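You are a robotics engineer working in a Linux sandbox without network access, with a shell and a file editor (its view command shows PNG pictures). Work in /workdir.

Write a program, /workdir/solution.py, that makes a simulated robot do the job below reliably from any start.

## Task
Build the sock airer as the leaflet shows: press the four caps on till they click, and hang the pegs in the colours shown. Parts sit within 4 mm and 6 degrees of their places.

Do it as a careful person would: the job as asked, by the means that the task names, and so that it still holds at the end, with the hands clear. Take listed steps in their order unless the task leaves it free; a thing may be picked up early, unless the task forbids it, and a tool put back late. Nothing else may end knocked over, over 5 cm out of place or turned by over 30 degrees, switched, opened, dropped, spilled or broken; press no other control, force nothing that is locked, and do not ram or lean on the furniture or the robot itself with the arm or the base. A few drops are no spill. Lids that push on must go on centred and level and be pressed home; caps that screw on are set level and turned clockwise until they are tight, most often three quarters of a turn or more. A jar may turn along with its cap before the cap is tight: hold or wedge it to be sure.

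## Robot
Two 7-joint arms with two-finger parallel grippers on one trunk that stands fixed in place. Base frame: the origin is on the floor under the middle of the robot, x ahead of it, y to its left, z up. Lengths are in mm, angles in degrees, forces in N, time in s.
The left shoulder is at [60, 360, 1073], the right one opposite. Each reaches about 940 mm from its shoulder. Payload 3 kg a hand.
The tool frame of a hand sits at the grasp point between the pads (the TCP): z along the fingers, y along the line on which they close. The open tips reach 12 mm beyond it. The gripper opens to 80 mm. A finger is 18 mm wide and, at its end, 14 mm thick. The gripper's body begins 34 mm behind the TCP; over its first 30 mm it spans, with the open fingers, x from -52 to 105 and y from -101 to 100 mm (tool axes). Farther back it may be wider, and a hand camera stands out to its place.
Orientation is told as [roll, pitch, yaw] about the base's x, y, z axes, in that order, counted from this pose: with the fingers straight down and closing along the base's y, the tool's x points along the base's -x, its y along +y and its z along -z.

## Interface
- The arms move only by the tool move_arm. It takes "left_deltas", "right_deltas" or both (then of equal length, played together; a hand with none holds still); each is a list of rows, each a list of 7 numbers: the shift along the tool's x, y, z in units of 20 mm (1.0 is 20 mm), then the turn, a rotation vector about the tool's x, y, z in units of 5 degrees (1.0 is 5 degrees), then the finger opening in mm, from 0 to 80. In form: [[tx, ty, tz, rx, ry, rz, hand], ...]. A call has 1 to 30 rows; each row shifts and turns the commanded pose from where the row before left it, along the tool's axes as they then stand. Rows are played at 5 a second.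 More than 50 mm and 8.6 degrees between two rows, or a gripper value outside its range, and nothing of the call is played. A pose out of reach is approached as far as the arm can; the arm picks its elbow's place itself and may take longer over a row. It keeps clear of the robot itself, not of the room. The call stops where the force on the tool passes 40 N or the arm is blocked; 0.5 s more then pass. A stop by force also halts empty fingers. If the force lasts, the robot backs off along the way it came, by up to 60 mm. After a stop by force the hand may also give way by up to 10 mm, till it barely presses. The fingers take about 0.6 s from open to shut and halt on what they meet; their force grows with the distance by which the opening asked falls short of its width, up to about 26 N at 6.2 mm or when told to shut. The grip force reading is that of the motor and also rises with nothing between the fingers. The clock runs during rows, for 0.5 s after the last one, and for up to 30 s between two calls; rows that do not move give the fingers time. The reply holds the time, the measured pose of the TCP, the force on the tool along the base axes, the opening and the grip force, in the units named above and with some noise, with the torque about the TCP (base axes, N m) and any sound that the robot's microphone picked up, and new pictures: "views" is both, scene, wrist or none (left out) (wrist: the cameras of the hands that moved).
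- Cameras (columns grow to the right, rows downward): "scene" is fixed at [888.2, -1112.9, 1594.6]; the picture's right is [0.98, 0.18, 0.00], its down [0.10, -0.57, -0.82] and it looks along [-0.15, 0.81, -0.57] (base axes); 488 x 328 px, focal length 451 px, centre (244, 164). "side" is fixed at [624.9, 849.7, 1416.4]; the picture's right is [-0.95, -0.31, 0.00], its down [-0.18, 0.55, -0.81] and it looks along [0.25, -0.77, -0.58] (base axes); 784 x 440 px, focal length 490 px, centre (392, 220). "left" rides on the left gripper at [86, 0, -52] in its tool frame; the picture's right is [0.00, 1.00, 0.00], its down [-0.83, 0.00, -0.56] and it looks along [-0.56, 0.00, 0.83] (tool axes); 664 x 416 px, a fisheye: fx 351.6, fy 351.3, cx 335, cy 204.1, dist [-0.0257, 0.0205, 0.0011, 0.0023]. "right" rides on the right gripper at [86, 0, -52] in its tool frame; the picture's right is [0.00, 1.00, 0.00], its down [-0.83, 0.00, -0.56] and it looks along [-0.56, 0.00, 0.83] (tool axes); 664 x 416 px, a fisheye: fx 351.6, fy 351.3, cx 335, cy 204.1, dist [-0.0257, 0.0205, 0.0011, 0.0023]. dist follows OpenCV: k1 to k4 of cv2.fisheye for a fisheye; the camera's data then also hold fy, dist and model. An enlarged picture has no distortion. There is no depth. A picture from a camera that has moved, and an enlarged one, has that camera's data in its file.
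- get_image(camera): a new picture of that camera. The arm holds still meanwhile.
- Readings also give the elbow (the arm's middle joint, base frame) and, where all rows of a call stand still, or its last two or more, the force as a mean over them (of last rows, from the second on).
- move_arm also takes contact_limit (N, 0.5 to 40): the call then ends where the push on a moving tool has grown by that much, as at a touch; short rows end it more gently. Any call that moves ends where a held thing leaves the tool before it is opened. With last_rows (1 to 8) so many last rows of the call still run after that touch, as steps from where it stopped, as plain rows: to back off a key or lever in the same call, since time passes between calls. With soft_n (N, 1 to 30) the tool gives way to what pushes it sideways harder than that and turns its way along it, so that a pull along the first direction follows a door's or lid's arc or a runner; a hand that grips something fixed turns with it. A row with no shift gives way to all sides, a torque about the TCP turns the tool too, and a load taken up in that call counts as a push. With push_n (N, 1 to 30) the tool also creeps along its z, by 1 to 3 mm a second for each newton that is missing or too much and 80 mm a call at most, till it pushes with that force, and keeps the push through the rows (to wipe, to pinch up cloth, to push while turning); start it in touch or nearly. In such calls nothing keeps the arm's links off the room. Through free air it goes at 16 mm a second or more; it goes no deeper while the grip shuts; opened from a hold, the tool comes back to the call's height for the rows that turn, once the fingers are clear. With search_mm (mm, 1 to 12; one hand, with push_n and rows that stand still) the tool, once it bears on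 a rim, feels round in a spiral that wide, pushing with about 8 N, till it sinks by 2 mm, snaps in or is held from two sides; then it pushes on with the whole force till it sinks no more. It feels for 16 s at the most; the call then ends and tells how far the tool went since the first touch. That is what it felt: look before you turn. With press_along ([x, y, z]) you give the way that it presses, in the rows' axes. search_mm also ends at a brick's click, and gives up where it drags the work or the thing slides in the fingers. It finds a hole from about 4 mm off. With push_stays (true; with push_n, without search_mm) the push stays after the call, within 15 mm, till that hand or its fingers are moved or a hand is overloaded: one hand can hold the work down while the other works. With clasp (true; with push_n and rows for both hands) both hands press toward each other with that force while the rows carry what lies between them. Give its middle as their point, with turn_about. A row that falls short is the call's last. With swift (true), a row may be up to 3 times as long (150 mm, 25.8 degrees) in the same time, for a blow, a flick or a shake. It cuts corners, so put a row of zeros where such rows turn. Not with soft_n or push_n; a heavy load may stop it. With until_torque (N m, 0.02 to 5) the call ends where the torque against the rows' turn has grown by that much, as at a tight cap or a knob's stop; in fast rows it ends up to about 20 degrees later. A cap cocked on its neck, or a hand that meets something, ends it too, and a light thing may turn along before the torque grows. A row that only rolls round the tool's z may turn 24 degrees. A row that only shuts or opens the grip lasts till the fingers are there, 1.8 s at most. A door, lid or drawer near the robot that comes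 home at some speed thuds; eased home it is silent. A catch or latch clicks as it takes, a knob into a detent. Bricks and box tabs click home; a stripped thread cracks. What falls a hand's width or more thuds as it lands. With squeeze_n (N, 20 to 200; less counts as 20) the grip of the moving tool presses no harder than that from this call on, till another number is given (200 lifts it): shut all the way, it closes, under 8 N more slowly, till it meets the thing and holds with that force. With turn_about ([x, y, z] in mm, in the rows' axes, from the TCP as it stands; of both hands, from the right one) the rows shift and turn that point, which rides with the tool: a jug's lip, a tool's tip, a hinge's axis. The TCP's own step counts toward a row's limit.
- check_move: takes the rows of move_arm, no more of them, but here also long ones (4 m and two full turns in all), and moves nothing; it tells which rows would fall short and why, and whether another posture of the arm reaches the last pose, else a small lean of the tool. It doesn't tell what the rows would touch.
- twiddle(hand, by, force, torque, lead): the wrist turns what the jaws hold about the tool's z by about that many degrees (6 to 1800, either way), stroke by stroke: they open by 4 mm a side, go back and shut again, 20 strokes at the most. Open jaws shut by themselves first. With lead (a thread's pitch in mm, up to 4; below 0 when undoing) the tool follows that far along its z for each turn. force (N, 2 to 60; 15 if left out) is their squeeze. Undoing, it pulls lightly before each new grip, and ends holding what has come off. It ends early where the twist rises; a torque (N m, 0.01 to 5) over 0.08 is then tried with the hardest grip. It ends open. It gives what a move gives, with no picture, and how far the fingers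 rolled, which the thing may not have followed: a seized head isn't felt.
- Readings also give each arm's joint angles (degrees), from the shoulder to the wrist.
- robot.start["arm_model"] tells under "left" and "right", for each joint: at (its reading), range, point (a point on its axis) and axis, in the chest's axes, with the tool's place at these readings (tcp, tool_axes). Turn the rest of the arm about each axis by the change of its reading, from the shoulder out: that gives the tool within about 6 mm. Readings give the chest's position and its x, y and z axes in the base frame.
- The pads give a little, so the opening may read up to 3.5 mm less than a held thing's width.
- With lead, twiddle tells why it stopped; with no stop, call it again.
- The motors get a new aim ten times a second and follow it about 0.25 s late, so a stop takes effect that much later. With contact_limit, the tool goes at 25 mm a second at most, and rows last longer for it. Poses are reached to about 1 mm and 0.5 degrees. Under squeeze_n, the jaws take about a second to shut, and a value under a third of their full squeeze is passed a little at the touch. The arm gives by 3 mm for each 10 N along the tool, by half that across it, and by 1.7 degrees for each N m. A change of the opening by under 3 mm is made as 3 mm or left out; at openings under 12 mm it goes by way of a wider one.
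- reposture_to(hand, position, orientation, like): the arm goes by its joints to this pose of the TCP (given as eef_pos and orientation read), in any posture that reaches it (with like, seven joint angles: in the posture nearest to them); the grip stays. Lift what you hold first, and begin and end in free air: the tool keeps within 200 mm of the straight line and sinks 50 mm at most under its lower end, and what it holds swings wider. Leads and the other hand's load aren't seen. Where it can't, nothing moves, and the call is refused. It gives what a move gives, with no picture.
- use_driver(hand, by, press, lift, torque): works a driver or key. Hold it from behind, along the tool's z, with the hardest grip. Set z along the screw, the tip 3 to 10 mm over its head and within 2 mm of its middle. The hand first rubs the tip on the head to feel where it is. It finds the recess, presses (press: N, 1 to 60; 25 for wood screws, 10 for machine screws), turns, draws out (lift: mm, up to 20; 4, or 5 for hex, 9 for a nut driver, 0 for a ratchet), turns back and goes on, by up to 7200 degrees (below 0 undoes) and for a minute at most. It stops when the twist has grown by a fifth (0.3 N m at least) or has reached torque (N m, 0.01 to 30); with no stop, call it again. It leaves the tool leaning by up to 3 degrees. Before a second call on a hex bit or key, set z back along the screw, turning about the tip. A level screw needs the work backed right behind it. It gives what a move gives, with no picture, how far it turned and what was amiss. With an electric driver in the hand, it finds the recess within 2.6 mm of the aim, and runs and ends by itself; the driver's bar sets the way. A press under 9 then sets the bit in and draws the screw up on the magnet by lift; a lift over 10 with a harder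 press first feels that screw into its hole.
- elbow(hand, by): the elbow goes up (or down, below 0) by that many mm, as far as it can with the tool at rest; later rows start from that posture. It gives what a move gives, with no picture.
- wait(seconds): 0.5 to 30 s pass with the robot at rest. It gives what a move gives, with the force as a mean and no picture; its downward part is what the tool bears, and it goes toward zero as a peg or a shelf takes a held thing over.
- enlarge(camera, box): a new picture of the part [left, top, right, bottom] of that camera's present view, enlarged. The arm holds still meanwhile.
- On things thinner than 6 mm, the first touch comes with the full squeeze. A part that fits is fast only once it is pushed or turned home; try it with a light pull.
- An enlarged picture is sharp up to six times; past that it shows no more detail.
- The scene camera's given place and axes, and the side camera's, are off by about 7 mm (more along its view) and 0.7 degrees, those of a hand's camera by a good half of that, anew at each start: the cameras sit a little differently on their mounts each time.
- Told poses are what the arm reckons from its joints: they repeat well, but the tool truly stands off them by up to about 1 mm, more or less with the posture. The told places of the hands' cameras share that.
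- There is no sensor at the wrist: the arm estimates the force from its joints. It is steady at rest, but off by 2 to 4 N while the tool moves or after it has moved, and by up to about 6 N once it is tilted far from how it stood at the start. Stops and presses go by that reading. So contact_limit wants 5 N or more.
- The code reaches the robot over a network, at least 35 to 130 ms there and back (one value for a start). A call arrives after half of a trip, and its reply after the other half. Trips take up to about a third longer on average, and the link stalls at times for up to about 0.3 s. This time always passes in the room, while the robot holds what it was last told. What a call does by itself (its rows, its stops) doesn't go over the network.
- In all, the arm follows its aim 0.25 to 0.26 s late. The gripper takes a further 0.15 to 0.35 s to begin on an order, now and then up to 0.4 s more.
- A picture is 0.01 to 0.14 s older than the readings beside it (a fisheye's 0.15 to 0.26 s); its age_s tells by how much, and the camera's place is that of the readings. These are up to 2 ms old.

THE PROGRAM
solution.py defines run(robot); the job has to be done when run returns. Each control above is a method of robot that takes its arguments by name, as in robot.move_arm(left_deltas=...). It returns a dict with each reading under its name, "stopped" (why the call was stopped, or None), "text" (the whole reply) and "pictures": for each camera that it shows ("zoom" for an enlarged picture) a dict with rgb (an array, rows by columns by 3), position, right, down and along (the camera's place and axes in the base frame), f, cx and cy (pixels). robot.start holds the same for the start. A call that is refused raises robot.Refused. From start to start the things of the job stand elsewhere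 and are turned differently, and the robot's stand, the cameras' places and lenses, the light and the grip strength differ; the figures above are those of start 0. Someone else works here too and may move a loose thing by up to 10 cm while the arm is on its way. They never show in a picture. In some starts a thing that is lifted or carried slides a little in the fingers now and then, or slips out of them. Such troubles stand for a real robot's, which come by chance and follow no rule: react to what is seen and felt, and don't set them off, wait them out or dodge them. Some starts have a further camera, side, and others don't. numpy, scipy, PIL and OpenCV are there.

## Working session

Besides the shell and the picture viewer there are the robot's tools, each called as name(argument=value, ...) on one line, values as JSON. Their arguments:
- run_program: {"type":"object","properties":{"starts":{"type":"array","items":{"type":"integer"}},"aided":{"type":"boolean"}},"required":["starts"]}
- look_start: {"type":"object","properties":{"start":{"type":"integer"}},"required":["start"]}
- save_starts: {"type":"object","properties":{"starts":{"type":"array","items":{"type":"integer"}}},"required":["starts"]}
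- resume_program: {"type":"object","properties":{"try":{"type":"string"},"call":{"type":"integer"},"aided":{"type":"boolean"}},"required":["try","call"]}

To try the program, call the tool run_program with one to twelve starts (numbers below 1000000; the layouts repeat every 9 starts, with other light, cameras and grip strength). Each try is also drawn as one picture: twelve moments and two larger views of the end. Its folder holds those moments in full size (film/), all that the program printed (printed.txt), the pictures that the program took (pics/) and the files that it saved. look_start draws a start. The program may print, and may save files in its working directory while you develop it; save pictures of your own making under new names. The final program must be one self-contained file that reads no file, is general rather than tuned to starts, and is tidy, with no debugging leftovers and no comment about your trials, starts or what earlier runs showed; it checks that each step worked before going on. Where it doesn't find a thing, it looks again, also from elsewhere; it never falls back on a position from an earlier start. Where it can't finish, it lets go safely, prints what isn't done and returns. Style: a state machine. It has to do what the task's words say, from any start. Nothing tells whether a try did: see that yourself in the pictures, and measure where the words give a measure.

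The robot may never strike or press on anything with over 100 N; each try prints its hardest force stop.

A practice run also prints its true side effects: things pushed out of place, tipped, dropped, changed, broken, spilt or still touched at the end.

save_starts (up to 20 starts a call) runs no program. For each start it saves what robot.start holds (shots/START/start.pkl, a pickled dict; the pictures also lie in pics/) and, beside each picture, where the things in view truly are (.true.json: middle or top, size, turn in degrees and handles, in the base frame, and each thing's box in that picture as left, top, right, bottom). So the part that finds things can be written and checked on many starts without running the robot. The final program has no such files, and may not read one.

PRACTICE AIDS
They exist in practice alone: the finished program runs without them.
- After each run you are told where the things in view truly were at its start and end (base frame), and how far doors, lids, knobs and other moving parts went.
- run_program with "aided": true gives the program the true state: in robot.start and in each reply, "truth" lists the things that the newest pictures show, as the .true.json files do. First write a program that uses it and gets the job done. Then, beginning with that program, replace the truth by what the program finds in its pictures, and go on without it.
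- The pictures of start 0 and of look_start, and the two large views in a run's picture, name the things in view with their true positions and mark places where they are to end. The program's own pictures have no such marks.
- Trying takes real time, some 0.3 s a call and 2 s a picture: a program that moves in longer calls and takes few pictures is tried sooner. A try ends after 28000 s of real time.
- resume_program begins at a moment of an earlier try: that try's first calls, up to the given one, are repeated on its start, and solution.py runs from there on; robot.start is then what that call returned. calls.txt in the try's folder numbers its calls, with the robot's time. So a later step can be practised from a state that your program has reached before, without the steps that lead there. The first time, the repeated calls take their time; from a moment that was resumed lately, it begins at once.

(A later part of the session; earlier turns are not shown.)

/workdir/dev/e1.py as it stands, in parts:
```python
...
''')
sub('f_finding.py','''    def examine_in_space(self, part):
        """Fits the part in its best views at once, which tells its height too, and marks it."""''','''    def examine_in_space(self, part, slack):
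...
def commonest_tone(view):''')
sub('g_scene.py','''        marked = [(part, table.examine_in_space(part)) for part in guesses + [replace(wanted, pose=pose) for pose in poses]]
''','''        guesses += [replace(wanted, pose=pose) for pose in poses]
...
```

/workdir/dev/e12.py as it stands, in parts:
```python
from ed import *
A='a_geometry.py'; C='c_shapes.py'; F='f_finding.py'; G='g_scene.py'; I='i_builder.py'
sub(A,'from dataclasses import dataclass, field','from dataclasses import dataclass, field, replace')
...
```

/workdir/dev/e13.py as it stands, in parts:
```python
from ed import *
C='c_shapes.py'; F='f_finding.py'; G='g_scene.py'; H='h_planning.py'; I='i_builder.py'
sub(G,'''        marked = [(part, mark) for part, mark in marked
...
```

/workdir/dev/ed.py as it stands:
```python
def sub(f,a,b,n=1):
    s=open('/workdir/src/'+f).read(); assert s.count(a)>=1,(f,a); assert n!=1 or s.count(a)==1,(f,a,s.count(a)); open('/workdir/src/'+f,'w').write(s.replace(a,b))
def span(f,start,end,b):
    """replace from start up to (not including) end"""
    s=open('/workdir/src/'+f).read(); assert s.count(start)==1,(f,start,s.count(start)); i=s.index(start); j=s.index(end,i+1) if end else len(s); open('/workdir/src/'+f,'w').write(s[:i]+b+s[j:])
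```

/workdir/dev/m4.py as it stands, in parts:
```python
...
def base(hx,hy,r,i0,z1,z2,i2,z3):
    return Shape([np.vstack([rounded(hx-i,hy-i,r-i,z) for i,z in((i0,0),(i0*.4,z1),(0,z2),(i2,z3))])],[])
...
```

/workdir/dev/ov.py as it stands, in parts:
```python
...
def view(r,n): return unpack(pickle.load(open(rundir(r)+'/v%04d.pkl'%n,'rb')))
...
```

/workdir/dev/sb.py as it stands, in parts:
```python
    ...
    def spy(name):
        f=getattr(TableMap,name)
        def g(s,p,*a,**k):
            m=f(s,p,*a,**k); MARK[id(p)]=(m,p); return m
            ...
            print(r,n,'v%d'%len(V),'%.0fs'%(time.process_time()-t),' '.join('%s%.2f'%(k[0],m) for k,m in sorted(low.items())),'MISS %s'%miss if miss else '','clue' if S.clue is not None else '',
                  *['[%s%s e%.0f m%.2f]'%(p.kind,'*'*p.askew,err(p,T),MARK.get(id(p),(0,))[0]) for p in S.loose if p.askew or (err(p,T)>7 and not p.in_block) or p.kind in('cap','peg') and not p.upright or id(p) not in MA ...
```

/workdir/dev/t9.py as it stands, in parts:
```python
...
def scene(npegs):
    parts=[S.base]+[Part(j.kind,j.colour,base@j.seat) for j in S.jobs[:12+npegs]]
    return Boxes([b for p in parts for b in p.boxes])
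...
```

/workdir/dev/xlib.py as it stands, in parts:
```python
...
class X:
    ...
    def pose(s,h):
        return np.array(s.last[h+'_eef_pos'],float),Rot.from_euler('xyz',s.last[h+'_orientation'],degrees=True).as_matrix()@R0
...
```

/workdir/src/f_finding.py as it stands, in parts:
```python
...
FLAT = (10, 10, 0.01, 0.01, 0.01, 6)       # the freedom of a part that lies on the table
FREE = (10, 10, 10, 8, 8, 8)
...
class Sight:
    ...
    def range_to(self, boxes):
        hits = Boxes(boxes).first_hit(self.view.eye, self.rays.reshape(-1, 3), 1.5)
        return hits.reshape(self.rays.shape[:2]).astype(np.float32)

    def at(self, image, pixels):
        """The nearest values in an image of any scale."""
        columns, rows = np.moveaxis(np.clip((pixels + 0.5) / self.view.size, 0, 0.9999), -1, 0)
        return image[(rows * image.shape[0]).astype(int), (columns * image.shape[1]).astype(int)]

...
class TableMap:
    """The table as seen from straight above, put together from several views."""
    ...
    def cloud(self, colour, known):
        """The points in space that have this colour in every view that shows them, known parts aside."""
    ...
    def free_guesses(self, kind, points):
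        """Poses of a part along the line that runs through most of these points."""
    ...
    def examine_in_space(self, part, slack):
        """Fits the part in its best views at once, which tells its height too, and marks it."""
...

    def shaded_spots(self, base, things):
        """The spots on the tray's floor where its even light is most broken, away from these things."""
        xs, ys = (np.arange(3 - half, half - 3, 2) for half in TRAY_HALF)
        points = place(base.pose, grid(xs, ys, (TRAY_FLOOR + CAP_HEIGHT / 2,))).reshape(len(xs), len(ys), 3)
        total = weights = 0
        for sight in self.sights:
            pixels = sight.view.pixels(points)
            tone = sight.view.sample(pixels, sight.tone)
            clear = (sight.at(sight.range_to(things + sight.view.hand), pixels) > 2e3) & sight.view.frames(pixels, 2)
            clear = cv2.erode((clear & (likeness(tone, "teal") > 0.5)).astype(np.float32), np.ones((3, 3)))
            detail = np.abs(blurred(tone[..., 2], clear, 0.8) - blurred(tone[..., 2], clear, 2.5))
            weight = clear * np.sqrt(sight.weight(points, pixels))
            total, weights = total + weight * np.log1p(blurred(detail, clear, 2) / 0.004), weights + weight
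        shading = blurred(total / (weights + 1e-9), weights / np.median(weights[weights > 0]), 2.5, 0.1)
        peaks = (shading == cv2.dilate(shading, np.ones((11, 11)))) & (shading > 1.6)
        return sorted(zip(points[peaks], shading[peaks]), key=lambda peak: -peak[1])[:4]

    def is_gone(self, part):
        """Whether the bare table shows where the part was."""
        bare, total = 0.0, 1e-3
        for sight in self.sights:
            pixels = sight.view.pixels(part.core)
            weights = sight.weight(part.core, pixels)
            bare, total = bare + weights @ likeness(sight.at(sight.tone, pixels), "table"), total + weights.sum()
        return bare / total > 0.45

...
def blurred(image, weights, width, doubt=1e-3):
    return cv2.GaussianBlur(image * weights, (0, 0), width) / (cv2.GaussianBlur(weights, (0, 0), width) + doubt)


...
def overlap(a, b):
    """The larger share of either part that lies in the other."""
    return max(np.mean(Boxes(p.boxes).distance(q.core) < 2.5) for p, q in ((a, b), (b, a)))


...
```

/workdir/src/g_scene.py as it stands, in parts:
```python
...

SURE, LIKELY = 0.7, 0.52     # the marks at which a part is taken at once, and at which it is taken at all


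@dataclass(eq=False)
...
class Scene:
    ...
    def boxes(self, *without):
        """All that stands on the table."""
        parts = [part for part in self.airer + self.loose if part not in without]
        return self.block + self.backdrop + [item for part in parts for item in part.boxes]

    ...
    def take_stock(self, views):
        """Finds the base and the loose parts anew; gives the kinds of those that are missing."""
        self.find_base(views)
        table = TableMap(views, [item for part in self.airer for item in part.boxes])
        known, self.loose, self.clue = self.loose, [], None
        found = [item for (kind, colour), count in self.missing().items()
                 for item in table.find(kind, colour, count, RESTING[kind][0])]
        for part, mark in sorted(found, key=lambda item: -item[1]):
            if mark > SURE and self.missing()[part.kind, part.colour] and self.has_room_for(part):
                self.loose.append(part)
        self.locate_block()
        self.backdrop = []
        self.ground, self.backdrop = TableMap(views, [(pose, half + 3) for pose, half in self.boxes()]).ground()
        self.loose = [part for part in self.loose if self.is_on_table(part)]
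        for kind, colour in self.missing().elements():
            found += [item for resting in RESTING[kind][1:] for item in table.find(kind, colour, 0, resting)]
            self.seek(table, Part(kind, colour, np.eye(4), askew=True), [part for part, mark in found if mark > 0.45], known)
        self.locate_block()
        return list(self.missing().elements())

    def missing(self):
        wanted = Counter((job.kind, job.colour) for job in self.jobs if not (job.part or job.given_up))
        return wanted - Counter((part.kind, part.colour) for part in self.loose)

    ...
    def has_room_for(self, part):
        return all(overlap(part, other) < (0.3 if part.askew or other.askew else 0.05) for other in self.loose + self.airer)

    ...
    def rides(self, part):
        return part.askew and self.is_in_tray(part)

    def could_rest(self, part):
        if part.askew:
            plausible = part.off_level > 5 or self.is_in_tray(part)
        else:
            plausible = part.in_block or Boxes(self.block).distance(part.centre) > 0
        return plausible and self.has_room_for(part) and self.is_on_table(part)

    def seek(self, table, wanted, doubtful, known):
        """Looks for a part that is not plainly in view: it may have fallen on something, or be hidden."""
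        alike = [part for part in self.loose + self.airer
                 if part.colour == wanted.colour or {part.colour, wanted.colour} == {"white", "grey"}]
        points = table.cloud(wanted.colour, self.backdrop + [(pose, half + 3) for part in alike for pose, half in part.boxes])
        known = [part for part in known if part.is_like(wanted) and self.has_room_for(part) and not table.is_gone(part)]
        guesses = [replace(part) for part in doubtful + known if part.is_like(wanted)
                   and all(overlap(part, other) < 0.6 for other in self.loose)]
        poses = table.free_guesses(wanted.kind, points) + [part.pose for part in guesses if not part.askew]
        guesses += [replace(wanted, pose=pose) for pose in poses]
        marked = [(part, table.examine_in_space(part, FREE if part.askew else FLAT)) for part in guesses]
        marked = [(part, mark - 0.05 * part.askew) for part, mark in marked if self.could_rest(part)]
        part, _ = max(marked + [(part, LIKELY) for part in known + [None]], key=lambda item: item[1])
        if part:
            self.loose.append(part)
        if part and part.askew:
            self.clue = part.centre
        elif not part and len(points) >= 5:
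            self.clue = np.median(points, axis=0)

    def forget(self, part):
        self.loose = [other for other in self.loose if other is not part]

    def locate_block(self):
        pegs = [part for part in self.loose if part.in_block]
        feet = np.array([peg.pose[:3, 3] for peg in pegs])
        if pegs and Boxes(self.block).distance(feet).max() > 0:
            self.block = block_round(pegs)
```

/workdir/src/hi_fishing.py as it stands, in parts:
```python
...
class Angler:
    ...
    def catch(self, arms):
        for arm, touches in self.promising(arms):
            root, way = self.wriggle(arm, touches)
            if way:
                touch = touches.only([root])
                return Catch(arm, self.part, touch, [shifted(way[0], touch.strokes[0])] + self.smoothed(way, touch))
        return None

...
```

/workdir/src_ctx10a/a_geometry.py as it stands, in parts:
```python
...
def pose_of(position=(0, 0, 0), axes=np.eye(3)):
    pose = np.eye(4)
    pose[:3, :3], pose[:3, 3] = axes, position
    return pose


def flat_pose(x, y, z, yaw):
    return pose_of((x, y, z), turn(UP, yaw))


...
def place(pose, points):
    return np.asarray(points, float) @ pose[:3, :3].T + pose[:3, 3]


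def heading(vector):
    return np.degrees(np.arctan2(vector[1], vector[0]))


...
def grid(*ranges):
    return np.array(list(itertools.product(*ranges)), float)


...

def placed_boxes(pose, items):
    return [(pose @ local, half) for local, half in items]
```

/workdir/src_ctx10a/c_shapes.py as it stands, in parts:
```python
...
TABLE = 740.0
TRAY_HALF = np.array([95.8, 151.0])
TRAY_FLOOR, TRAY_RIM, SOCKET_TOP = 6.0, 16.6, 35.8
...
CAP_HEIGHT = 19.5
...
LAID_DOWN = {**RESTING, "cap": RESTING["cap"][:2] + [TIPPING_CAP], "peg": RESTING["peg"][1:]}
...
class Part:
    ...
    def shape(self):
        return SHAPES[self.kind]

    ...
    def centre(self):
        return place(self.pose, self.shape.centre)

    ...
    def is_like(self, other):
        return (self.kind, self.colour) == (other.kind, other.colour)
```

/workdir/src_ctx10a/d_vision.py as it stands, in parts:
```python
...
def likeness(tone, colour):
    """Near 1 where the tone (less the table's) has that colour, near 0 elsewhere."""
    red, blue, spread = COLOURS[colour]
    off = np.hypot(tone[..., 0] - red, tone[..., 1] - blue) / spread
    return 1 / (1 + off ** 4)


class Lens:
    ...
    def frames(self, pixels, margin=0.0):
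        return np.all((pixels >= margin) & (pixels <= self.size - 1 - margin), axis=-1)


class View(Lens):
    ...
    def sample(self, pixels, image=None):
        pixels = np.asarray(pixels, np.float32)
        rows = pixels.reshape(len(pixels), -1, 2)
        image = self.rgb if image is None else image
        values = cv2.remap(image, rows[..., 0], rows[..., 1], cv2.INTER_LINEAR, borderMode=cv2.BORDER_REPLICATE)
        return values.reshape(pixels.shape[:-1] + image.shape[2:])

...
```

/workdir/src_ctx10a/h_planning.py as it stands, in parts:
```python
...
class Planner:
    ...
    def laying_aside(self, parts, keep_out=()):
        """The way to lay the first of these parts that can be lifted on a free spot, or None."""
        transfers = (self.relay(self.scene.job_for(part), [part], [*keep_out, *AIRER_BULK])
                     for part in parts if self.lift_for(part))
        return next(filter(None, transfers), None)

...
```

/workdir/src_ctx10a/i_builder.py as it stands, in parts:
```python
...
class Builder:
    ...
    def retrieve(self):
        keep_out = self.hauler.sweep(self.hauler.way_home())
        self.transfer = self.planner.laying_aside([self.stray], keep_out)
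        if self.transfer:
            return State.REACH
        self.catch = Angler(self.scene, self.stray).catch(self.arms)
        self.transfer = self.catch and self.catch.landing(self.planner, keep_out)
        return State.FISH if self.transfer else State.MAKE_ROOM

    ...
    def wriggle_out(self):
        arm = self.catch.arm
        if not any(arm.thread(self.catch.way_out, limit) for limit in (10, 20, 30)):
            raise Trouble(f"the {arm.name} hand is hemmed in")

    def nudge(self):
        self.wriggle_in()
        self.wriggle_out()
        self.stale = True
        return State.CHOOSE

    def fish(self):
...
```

View /workdir/view/a.png

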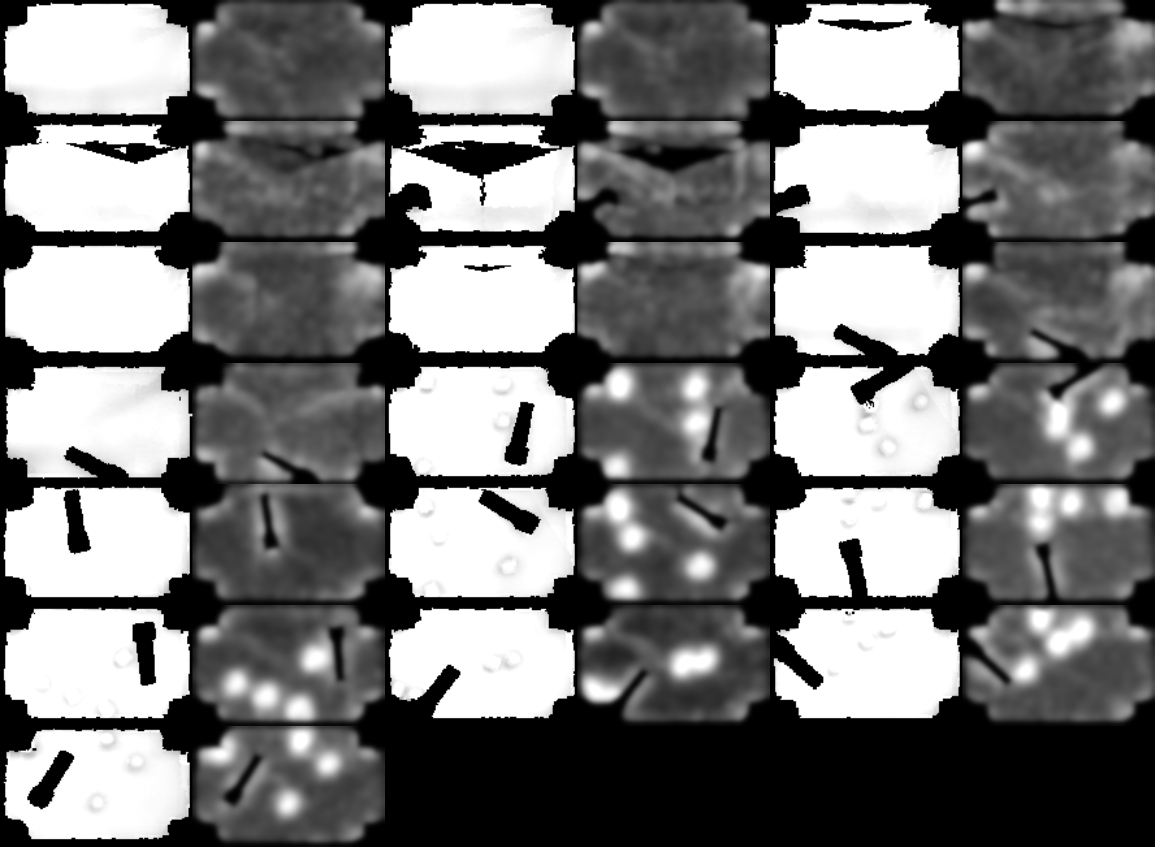

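```bash
cd /workdir/dev; cat > e2.py <<'EOF'
from ed import *
span('f_finding.py','    def shaded_spots','    def is_gone','''    def shadiest_spot(self, base, things):
        """The spot on the tray's floor where its even light is most broken, these things aside, and how much."""
        xs, ys = (np.arange(3 - half, half - 3, 2) for half in TRAY_HALF)
        points = place(base.pose, grid(xs, ys, (TRAY_FLOOR + CAP_HEIGHT / 2,))).reshape(len(xs), len(ys), 3)
        total = weights = 0
        for sight in self.sights:
            pixels = sight.view.pixels(points)
            tone = sight.view.sample(pixels, sight.tone)
            clear = (sight.at(sight.range_to(things + sight.view.hand), pixels) > 2e3) & sight.view.frames(pixels, 2)
            clear = cv2.erode((clear & (likeness(tone, "teal") > 0.5)).astype(np.float32), np.ones((3, 3)))
            light = np.exp(tone[..., 2] / 2)
            detail = blurred(light, clear, 1) - blurred(light, clear, 2.5)
            for axis in (1, 0):       # the rims cast straight shadows
                detail -= np.ma.median(np.ma.array(detail, mask=clear == 0), axis, keepdims=True).filled(0)
            weight = clear * np.sqrt(sight.weight(points, pixels))
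            total, weights = total + weight * np.log1p(blurred(np.abs(detail), clear, 2) / 0.0012), weights + weight
        shading = blurred(total / (weights + 1e-9), weights / (np.median(weights) + 1e-9), 2.5, 0.1)
        return points.reshape(-1, 3)[shading.argmax()], shading.max()

''')
span('g_scene.py','    def seek(','    def forget','''    def seek(self, table, wanted, doubtful, known):
        """Looks for a part that is not plainly in view: it may have fallen on something, or be hidden."""
        alike = [item for part in self.loose + self.airer for item in part.boxes
                 if part.colour == wanted.colour or {part.colour, wanted.colour} == {"white", "grey"}]
        points = table.cloud(wanted.colour, self.backdrop + widened(alike, 3))
        known = [part for part in known if part.is_like(wanted) and self.has_room_for(part) and not table.is_gone(part)]
        guesses = [replace(part) for part in doubtful + known if part.is_like(wanted)
                   and all(overlap(part, other) < 0.6 for other in self.loose)]
        poses = table.free_guesses(wanted.kind, points) + [part.pose for part in guesses if not part.askew]
        guesses += [replace(wanted, pose=pose) for pose in poses]
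        marked = [(part, table.examine_in_space(part, FREE if part.askew else FLAT) - 0.05 * part.askew)
                  for part in guesses]
        marked += self.in_tray(table, wanted, [part for part, mark in marked if mark > 0.3])
        marked = [(part, mark) for part, mark in marked if self.could_rest(part)]
        part, _ = max(marked + [(part, LIKELY) for part in known + [None]], key=lambda item: item[1])
        if part:
            self.loose.append(part)
        if part and part.askew:
            self.clue = part.centre
        elif not part and len(points) >= 5:
            self.clue = np.median(points, axis=0)

    def in_tray(self, table, wanted, guesses):
        """Marked poses of a part on the tray's floor. A cap has the tray's colour, and shows only by its shading."""
        floor = TABLE + TRAY_FLOOR
        if wanted.kind == "cap":
            rims, sockets = self.base.boxes[1:5], self.base.boxes[5:]
            spot, shading = table.shadiest_spot(self.base, widened(rims + self.boxes(self.base), 2) + widened(sockets, 8))
            return [(replace(wanted, pose=pose_of((*spot[:2], floor))), LIKELY + (shading - CAP_SHADING) / 10)]
        parts = [replace(wanted, pose=flat_pose(*part.centre[:2], floor, heading(-part.pose[:3, part.shape.axis]))
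                         @ LAID_DOWN[part.kind][0]) for part in guesses if self.rides(part) and part.centre[2] < floor + 30]
        return [(part, table.examine_in_space(part, FLAT)) for part in parts]

''')
sub('g_scene.py','''is taken at all
''','''is taken at all
CAP_SHADING = 2.45
''')
sub('g_scene.py','TableMap(views, [(pose, half + 3) for pose, half in self.boxes()])','TableMap(views, widened(self.boxes(), 3))')
sub('a_geometry.py','''def placed_boxes(pose, items):''','''def widened(items, by):
    return [(pose, half + by) for pose, half in items]


def placed_boxes(pose, items):''')
sub('i_builder.py','''        self.transfer = self.planner.laying_aside([self.stray], keep_out)
        if self.transfer:''','''        has_outline = not (self.stray.kind == "cap" and self.scene.rides(self.stray))
        self.transfer = self.planner.laying_aside([self.stray] * has_outline, keep_out)
        if self.transfer:''')
sub('i_builder.py','''        self.wriggle_out()
        self.stale = True
''','''        self.wriggle_out()
        self.scene.forget(self.catch.part)
        self.stale = True
''')
EOF
python3 e2.py; sed -i 's/^    def g(s,p,\*a,\*\*k):/    def g(s,p,*a,**k):/' sb.py; export OMP_NUM_THREADS=1; python3 sb.py 029_200:246 029_201:261 029_202:253 029_203:255 029_204:261 029_205:245 029_206:134 029_207:270 029_208:244 > /tmp/a.txt 2>&1 & python3 sb.py 025_106:444,478,615,622 028_8:547,555,572,578,599,629 022_1:379 025_107:60,66 > /tmp/b.txt 2>&1; wait; cat /tmp/a.txt /tmp/b.txt
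```

```text
029_200 246 v7 41s b0.64 c0.00 l0.85 p0.73 r0.91  clue [cap* e-1 m0.00] [cap* e-1 m0.00] [cap* e-1 m0.00] [cap* e-1 m0.00] [peg* e440 m0.73]
029_201 261 v7 31s b0.69 c0.00 l0.82 p0.83 r0.91  clue [cap* e-1 m0.00] [cap* e-1 m0.00] [cap* e-1 m0.00] [cap* e-1 m0.00] [peg* e1 m0.92]
029_202 253 v7 17s b0.65 c0.76 l0.86 p0.82 r0.92  clue [peg* e0 m0.92]
029_203 255 v7 30s b0.81 c0.00 l0.84 p0.65 r0.92 MISS [('peg', 'blue')] clue [cap* e-1 m0.00] [cap* e-1 m0.00] [cap* e-1 m0.00] [cap* e-1 m0.00]
029_204 261 v7 31s b0.61 c0.00 l0.86 p0.72 r0.91 MISS [('peg', 'blue')] clue [cap* e-1 m0.00] [cap* e-1 m0.00] [cap* e-1 m0.00] [cap* e-1 m0.00]
029_205 245 v7 36s b0.65 c0.00 l0.85 p0.77 r0.91  clue [leg e13 m0.92] [cap* e-1 m0.00] [cap* e-1 m0.00] [cap* e-1 m0.00] [cap* e-1 m0.00] [peg* e0 m0.93]
029_206 134 v7 27s b0.80 c0.00 l0.84 p0.68 r0.92  clue [cap* e-1 m0.00] [cap* e-1 m0.00] [cap* e-1 m0.00] [cap* e-1 m0.00] [peg* e240 m0.68]
029_207 270 v7 31s b0.65 c0.00 l0.87 p0.78 r0.91  clue [cap* e-1 m0.00] [cap* e-1 m0.00] [cap* e-1 m0.00] [cap* e-1 m0.00] [peg* e1 m0.89]
029_208 244 v7 36s b0.58 c0.00 l0.84 p0.68 r0.90  clue [cap* e-1 m0.00] [cap* e-1 m0.00] [cap* e-1 m0.00] [cap* e-1 m0.00] [peg* e338 m0.77]
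025_106 444 v4 5s p0.72  clue [peg* e21 m0.73]
025_106 478 v4 9s p0.65  clue [peg* e19 m0.71]
025_106 615 v4 8s p0.75  clue [peg* e2 m0.93]
025_106 622 v7 11s p0.76  clue [peg* e1 m0.94]
028_8 547 v4 7s p0.86  clue [peg* e2 m0.93]
028_8 555 v7 9s p0.87  clue [peg* e1 m0.89]
028_8 572 v4 7s p0.87  clue [peg* e1 m0.90]
028_8 578 v7 9s p0.87  clue [peg* e1 m0.89]
028_8 599 v7 10s p0.87  clue [peg* e50 m0.87] [peg* e1 m0.95]
028_8 629 v7 11s p0.80  clue [peg e179 m0.80] [peg* e1 m0.95]
022_1 379 v7 6s c0.76 p0.70  
025_107 60 v4 17s b0.00 c0.77 l0.83 p0.78 r0.91  clue [bar* e1 m0.66] [bar e0 m0.00]
025_107 66 v7 17s b0.00 c0.87 l0.83 p0.72 r0.91  clue [bar* e1 m0.65] [bar e1 m0.00]
```

```bash
cd /workdir/dev; cat > e3.py <<'EOF'
from ed import *
sub('g_scene.py','''        for kind, colour in self.missing().elements():
            found''','''        for kind, colour in sorted(self.missing().elements(), key=lambda item: item[0] == "cap"):
            found''')
EOF
python3 e3.py; sed -i "s/'\[%s%s e%.0f m%.2f\]'%(p.kind,'\*'\*p.askew,/'[%s%s %s e%.0f m%.2f]'%(p.kind,'*'*p.askew,np.round(place(inverse(S.base.pose),p.centre)).astype(int),/" sb.py;  export OMP_NUM_THREADS=1; python3 sb.py 029_200:246 029_203:255 029_204:261 > /tmp/a.txt 2>&1 & python3 sb.py 029_206:134 029_208:244 025_106:444 > /tmp/b.txt 2>&1; wait; cat /tmp/a.txt /tmp/b.txt; python3 mk.py 99 14
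```

```text
029_200 246 v7 36s b0.64 c0.00 l0.85 p0.73 r0.91  clue [peg* [14 59 14] e440 m0.73] [cap* [-55 -84  16] e-1 m0.00] [cap* [-59  34  16] e-1 m0.00] [cap* [-3 36 16] e-1 m0.00] [cap* [ 63 -88  16] e-1 m0.00]
029_203 255 v7 33s b0.81 c0.00 l0.84 p0.65 r0.92  clue [peg* [-51  41  14] e445 m0.75] [cap* [-51 -84  16] e-1 m0.00] [cap* [-11 -64  16] e-1 m0.00] [cap* [ 67 -76  16] e-1 m0.00] [cap* [31 42 16] e-1 m0.00]
029_204 261 v7 35s b0.61 c0.00 l0.86 p0.71 r0.91  clue [peg* [ 39 -18  14] e359 m0.71] [cap* [-77 -28  16] e-1 m0.00] [cap* [-63  18  16] e-1 m0.00] [cap* [-35 -30  16] e-1 m0.00] [cap* [-71  86  16] e-1 m0.00]
029_206 134 v7 31s b0.80 c0.00 l0.84 p0.68 r0.92  clue [peg* [ 40 -70  14] e240 m0.68] [cap* [-7 20 16] e-1 m0.00] [cap* [-7 44 16] e-1 m0.00] [cap* [  35 -124   16] e-1 m0.00] [cap* [ 41 -94  16] e-1 m0.00]
029_208 244 v7 43s b0.58 c0.00 l0.84 p0.68 r0.90  clue [peg* [-12 -69  14] e338 m0.77] [cap* [-71  18  16] e-1 m0.00] [cap* [-35  60  16] e-1 m0.00] [cap* [27 -2 16] e-1 m0.00] [cap* [ -49 -102   16] e-1 m0.00]
025_106 444 v4 6s p0.72  clue [peg* [ 151 -393   52] e21 m0.73]
```

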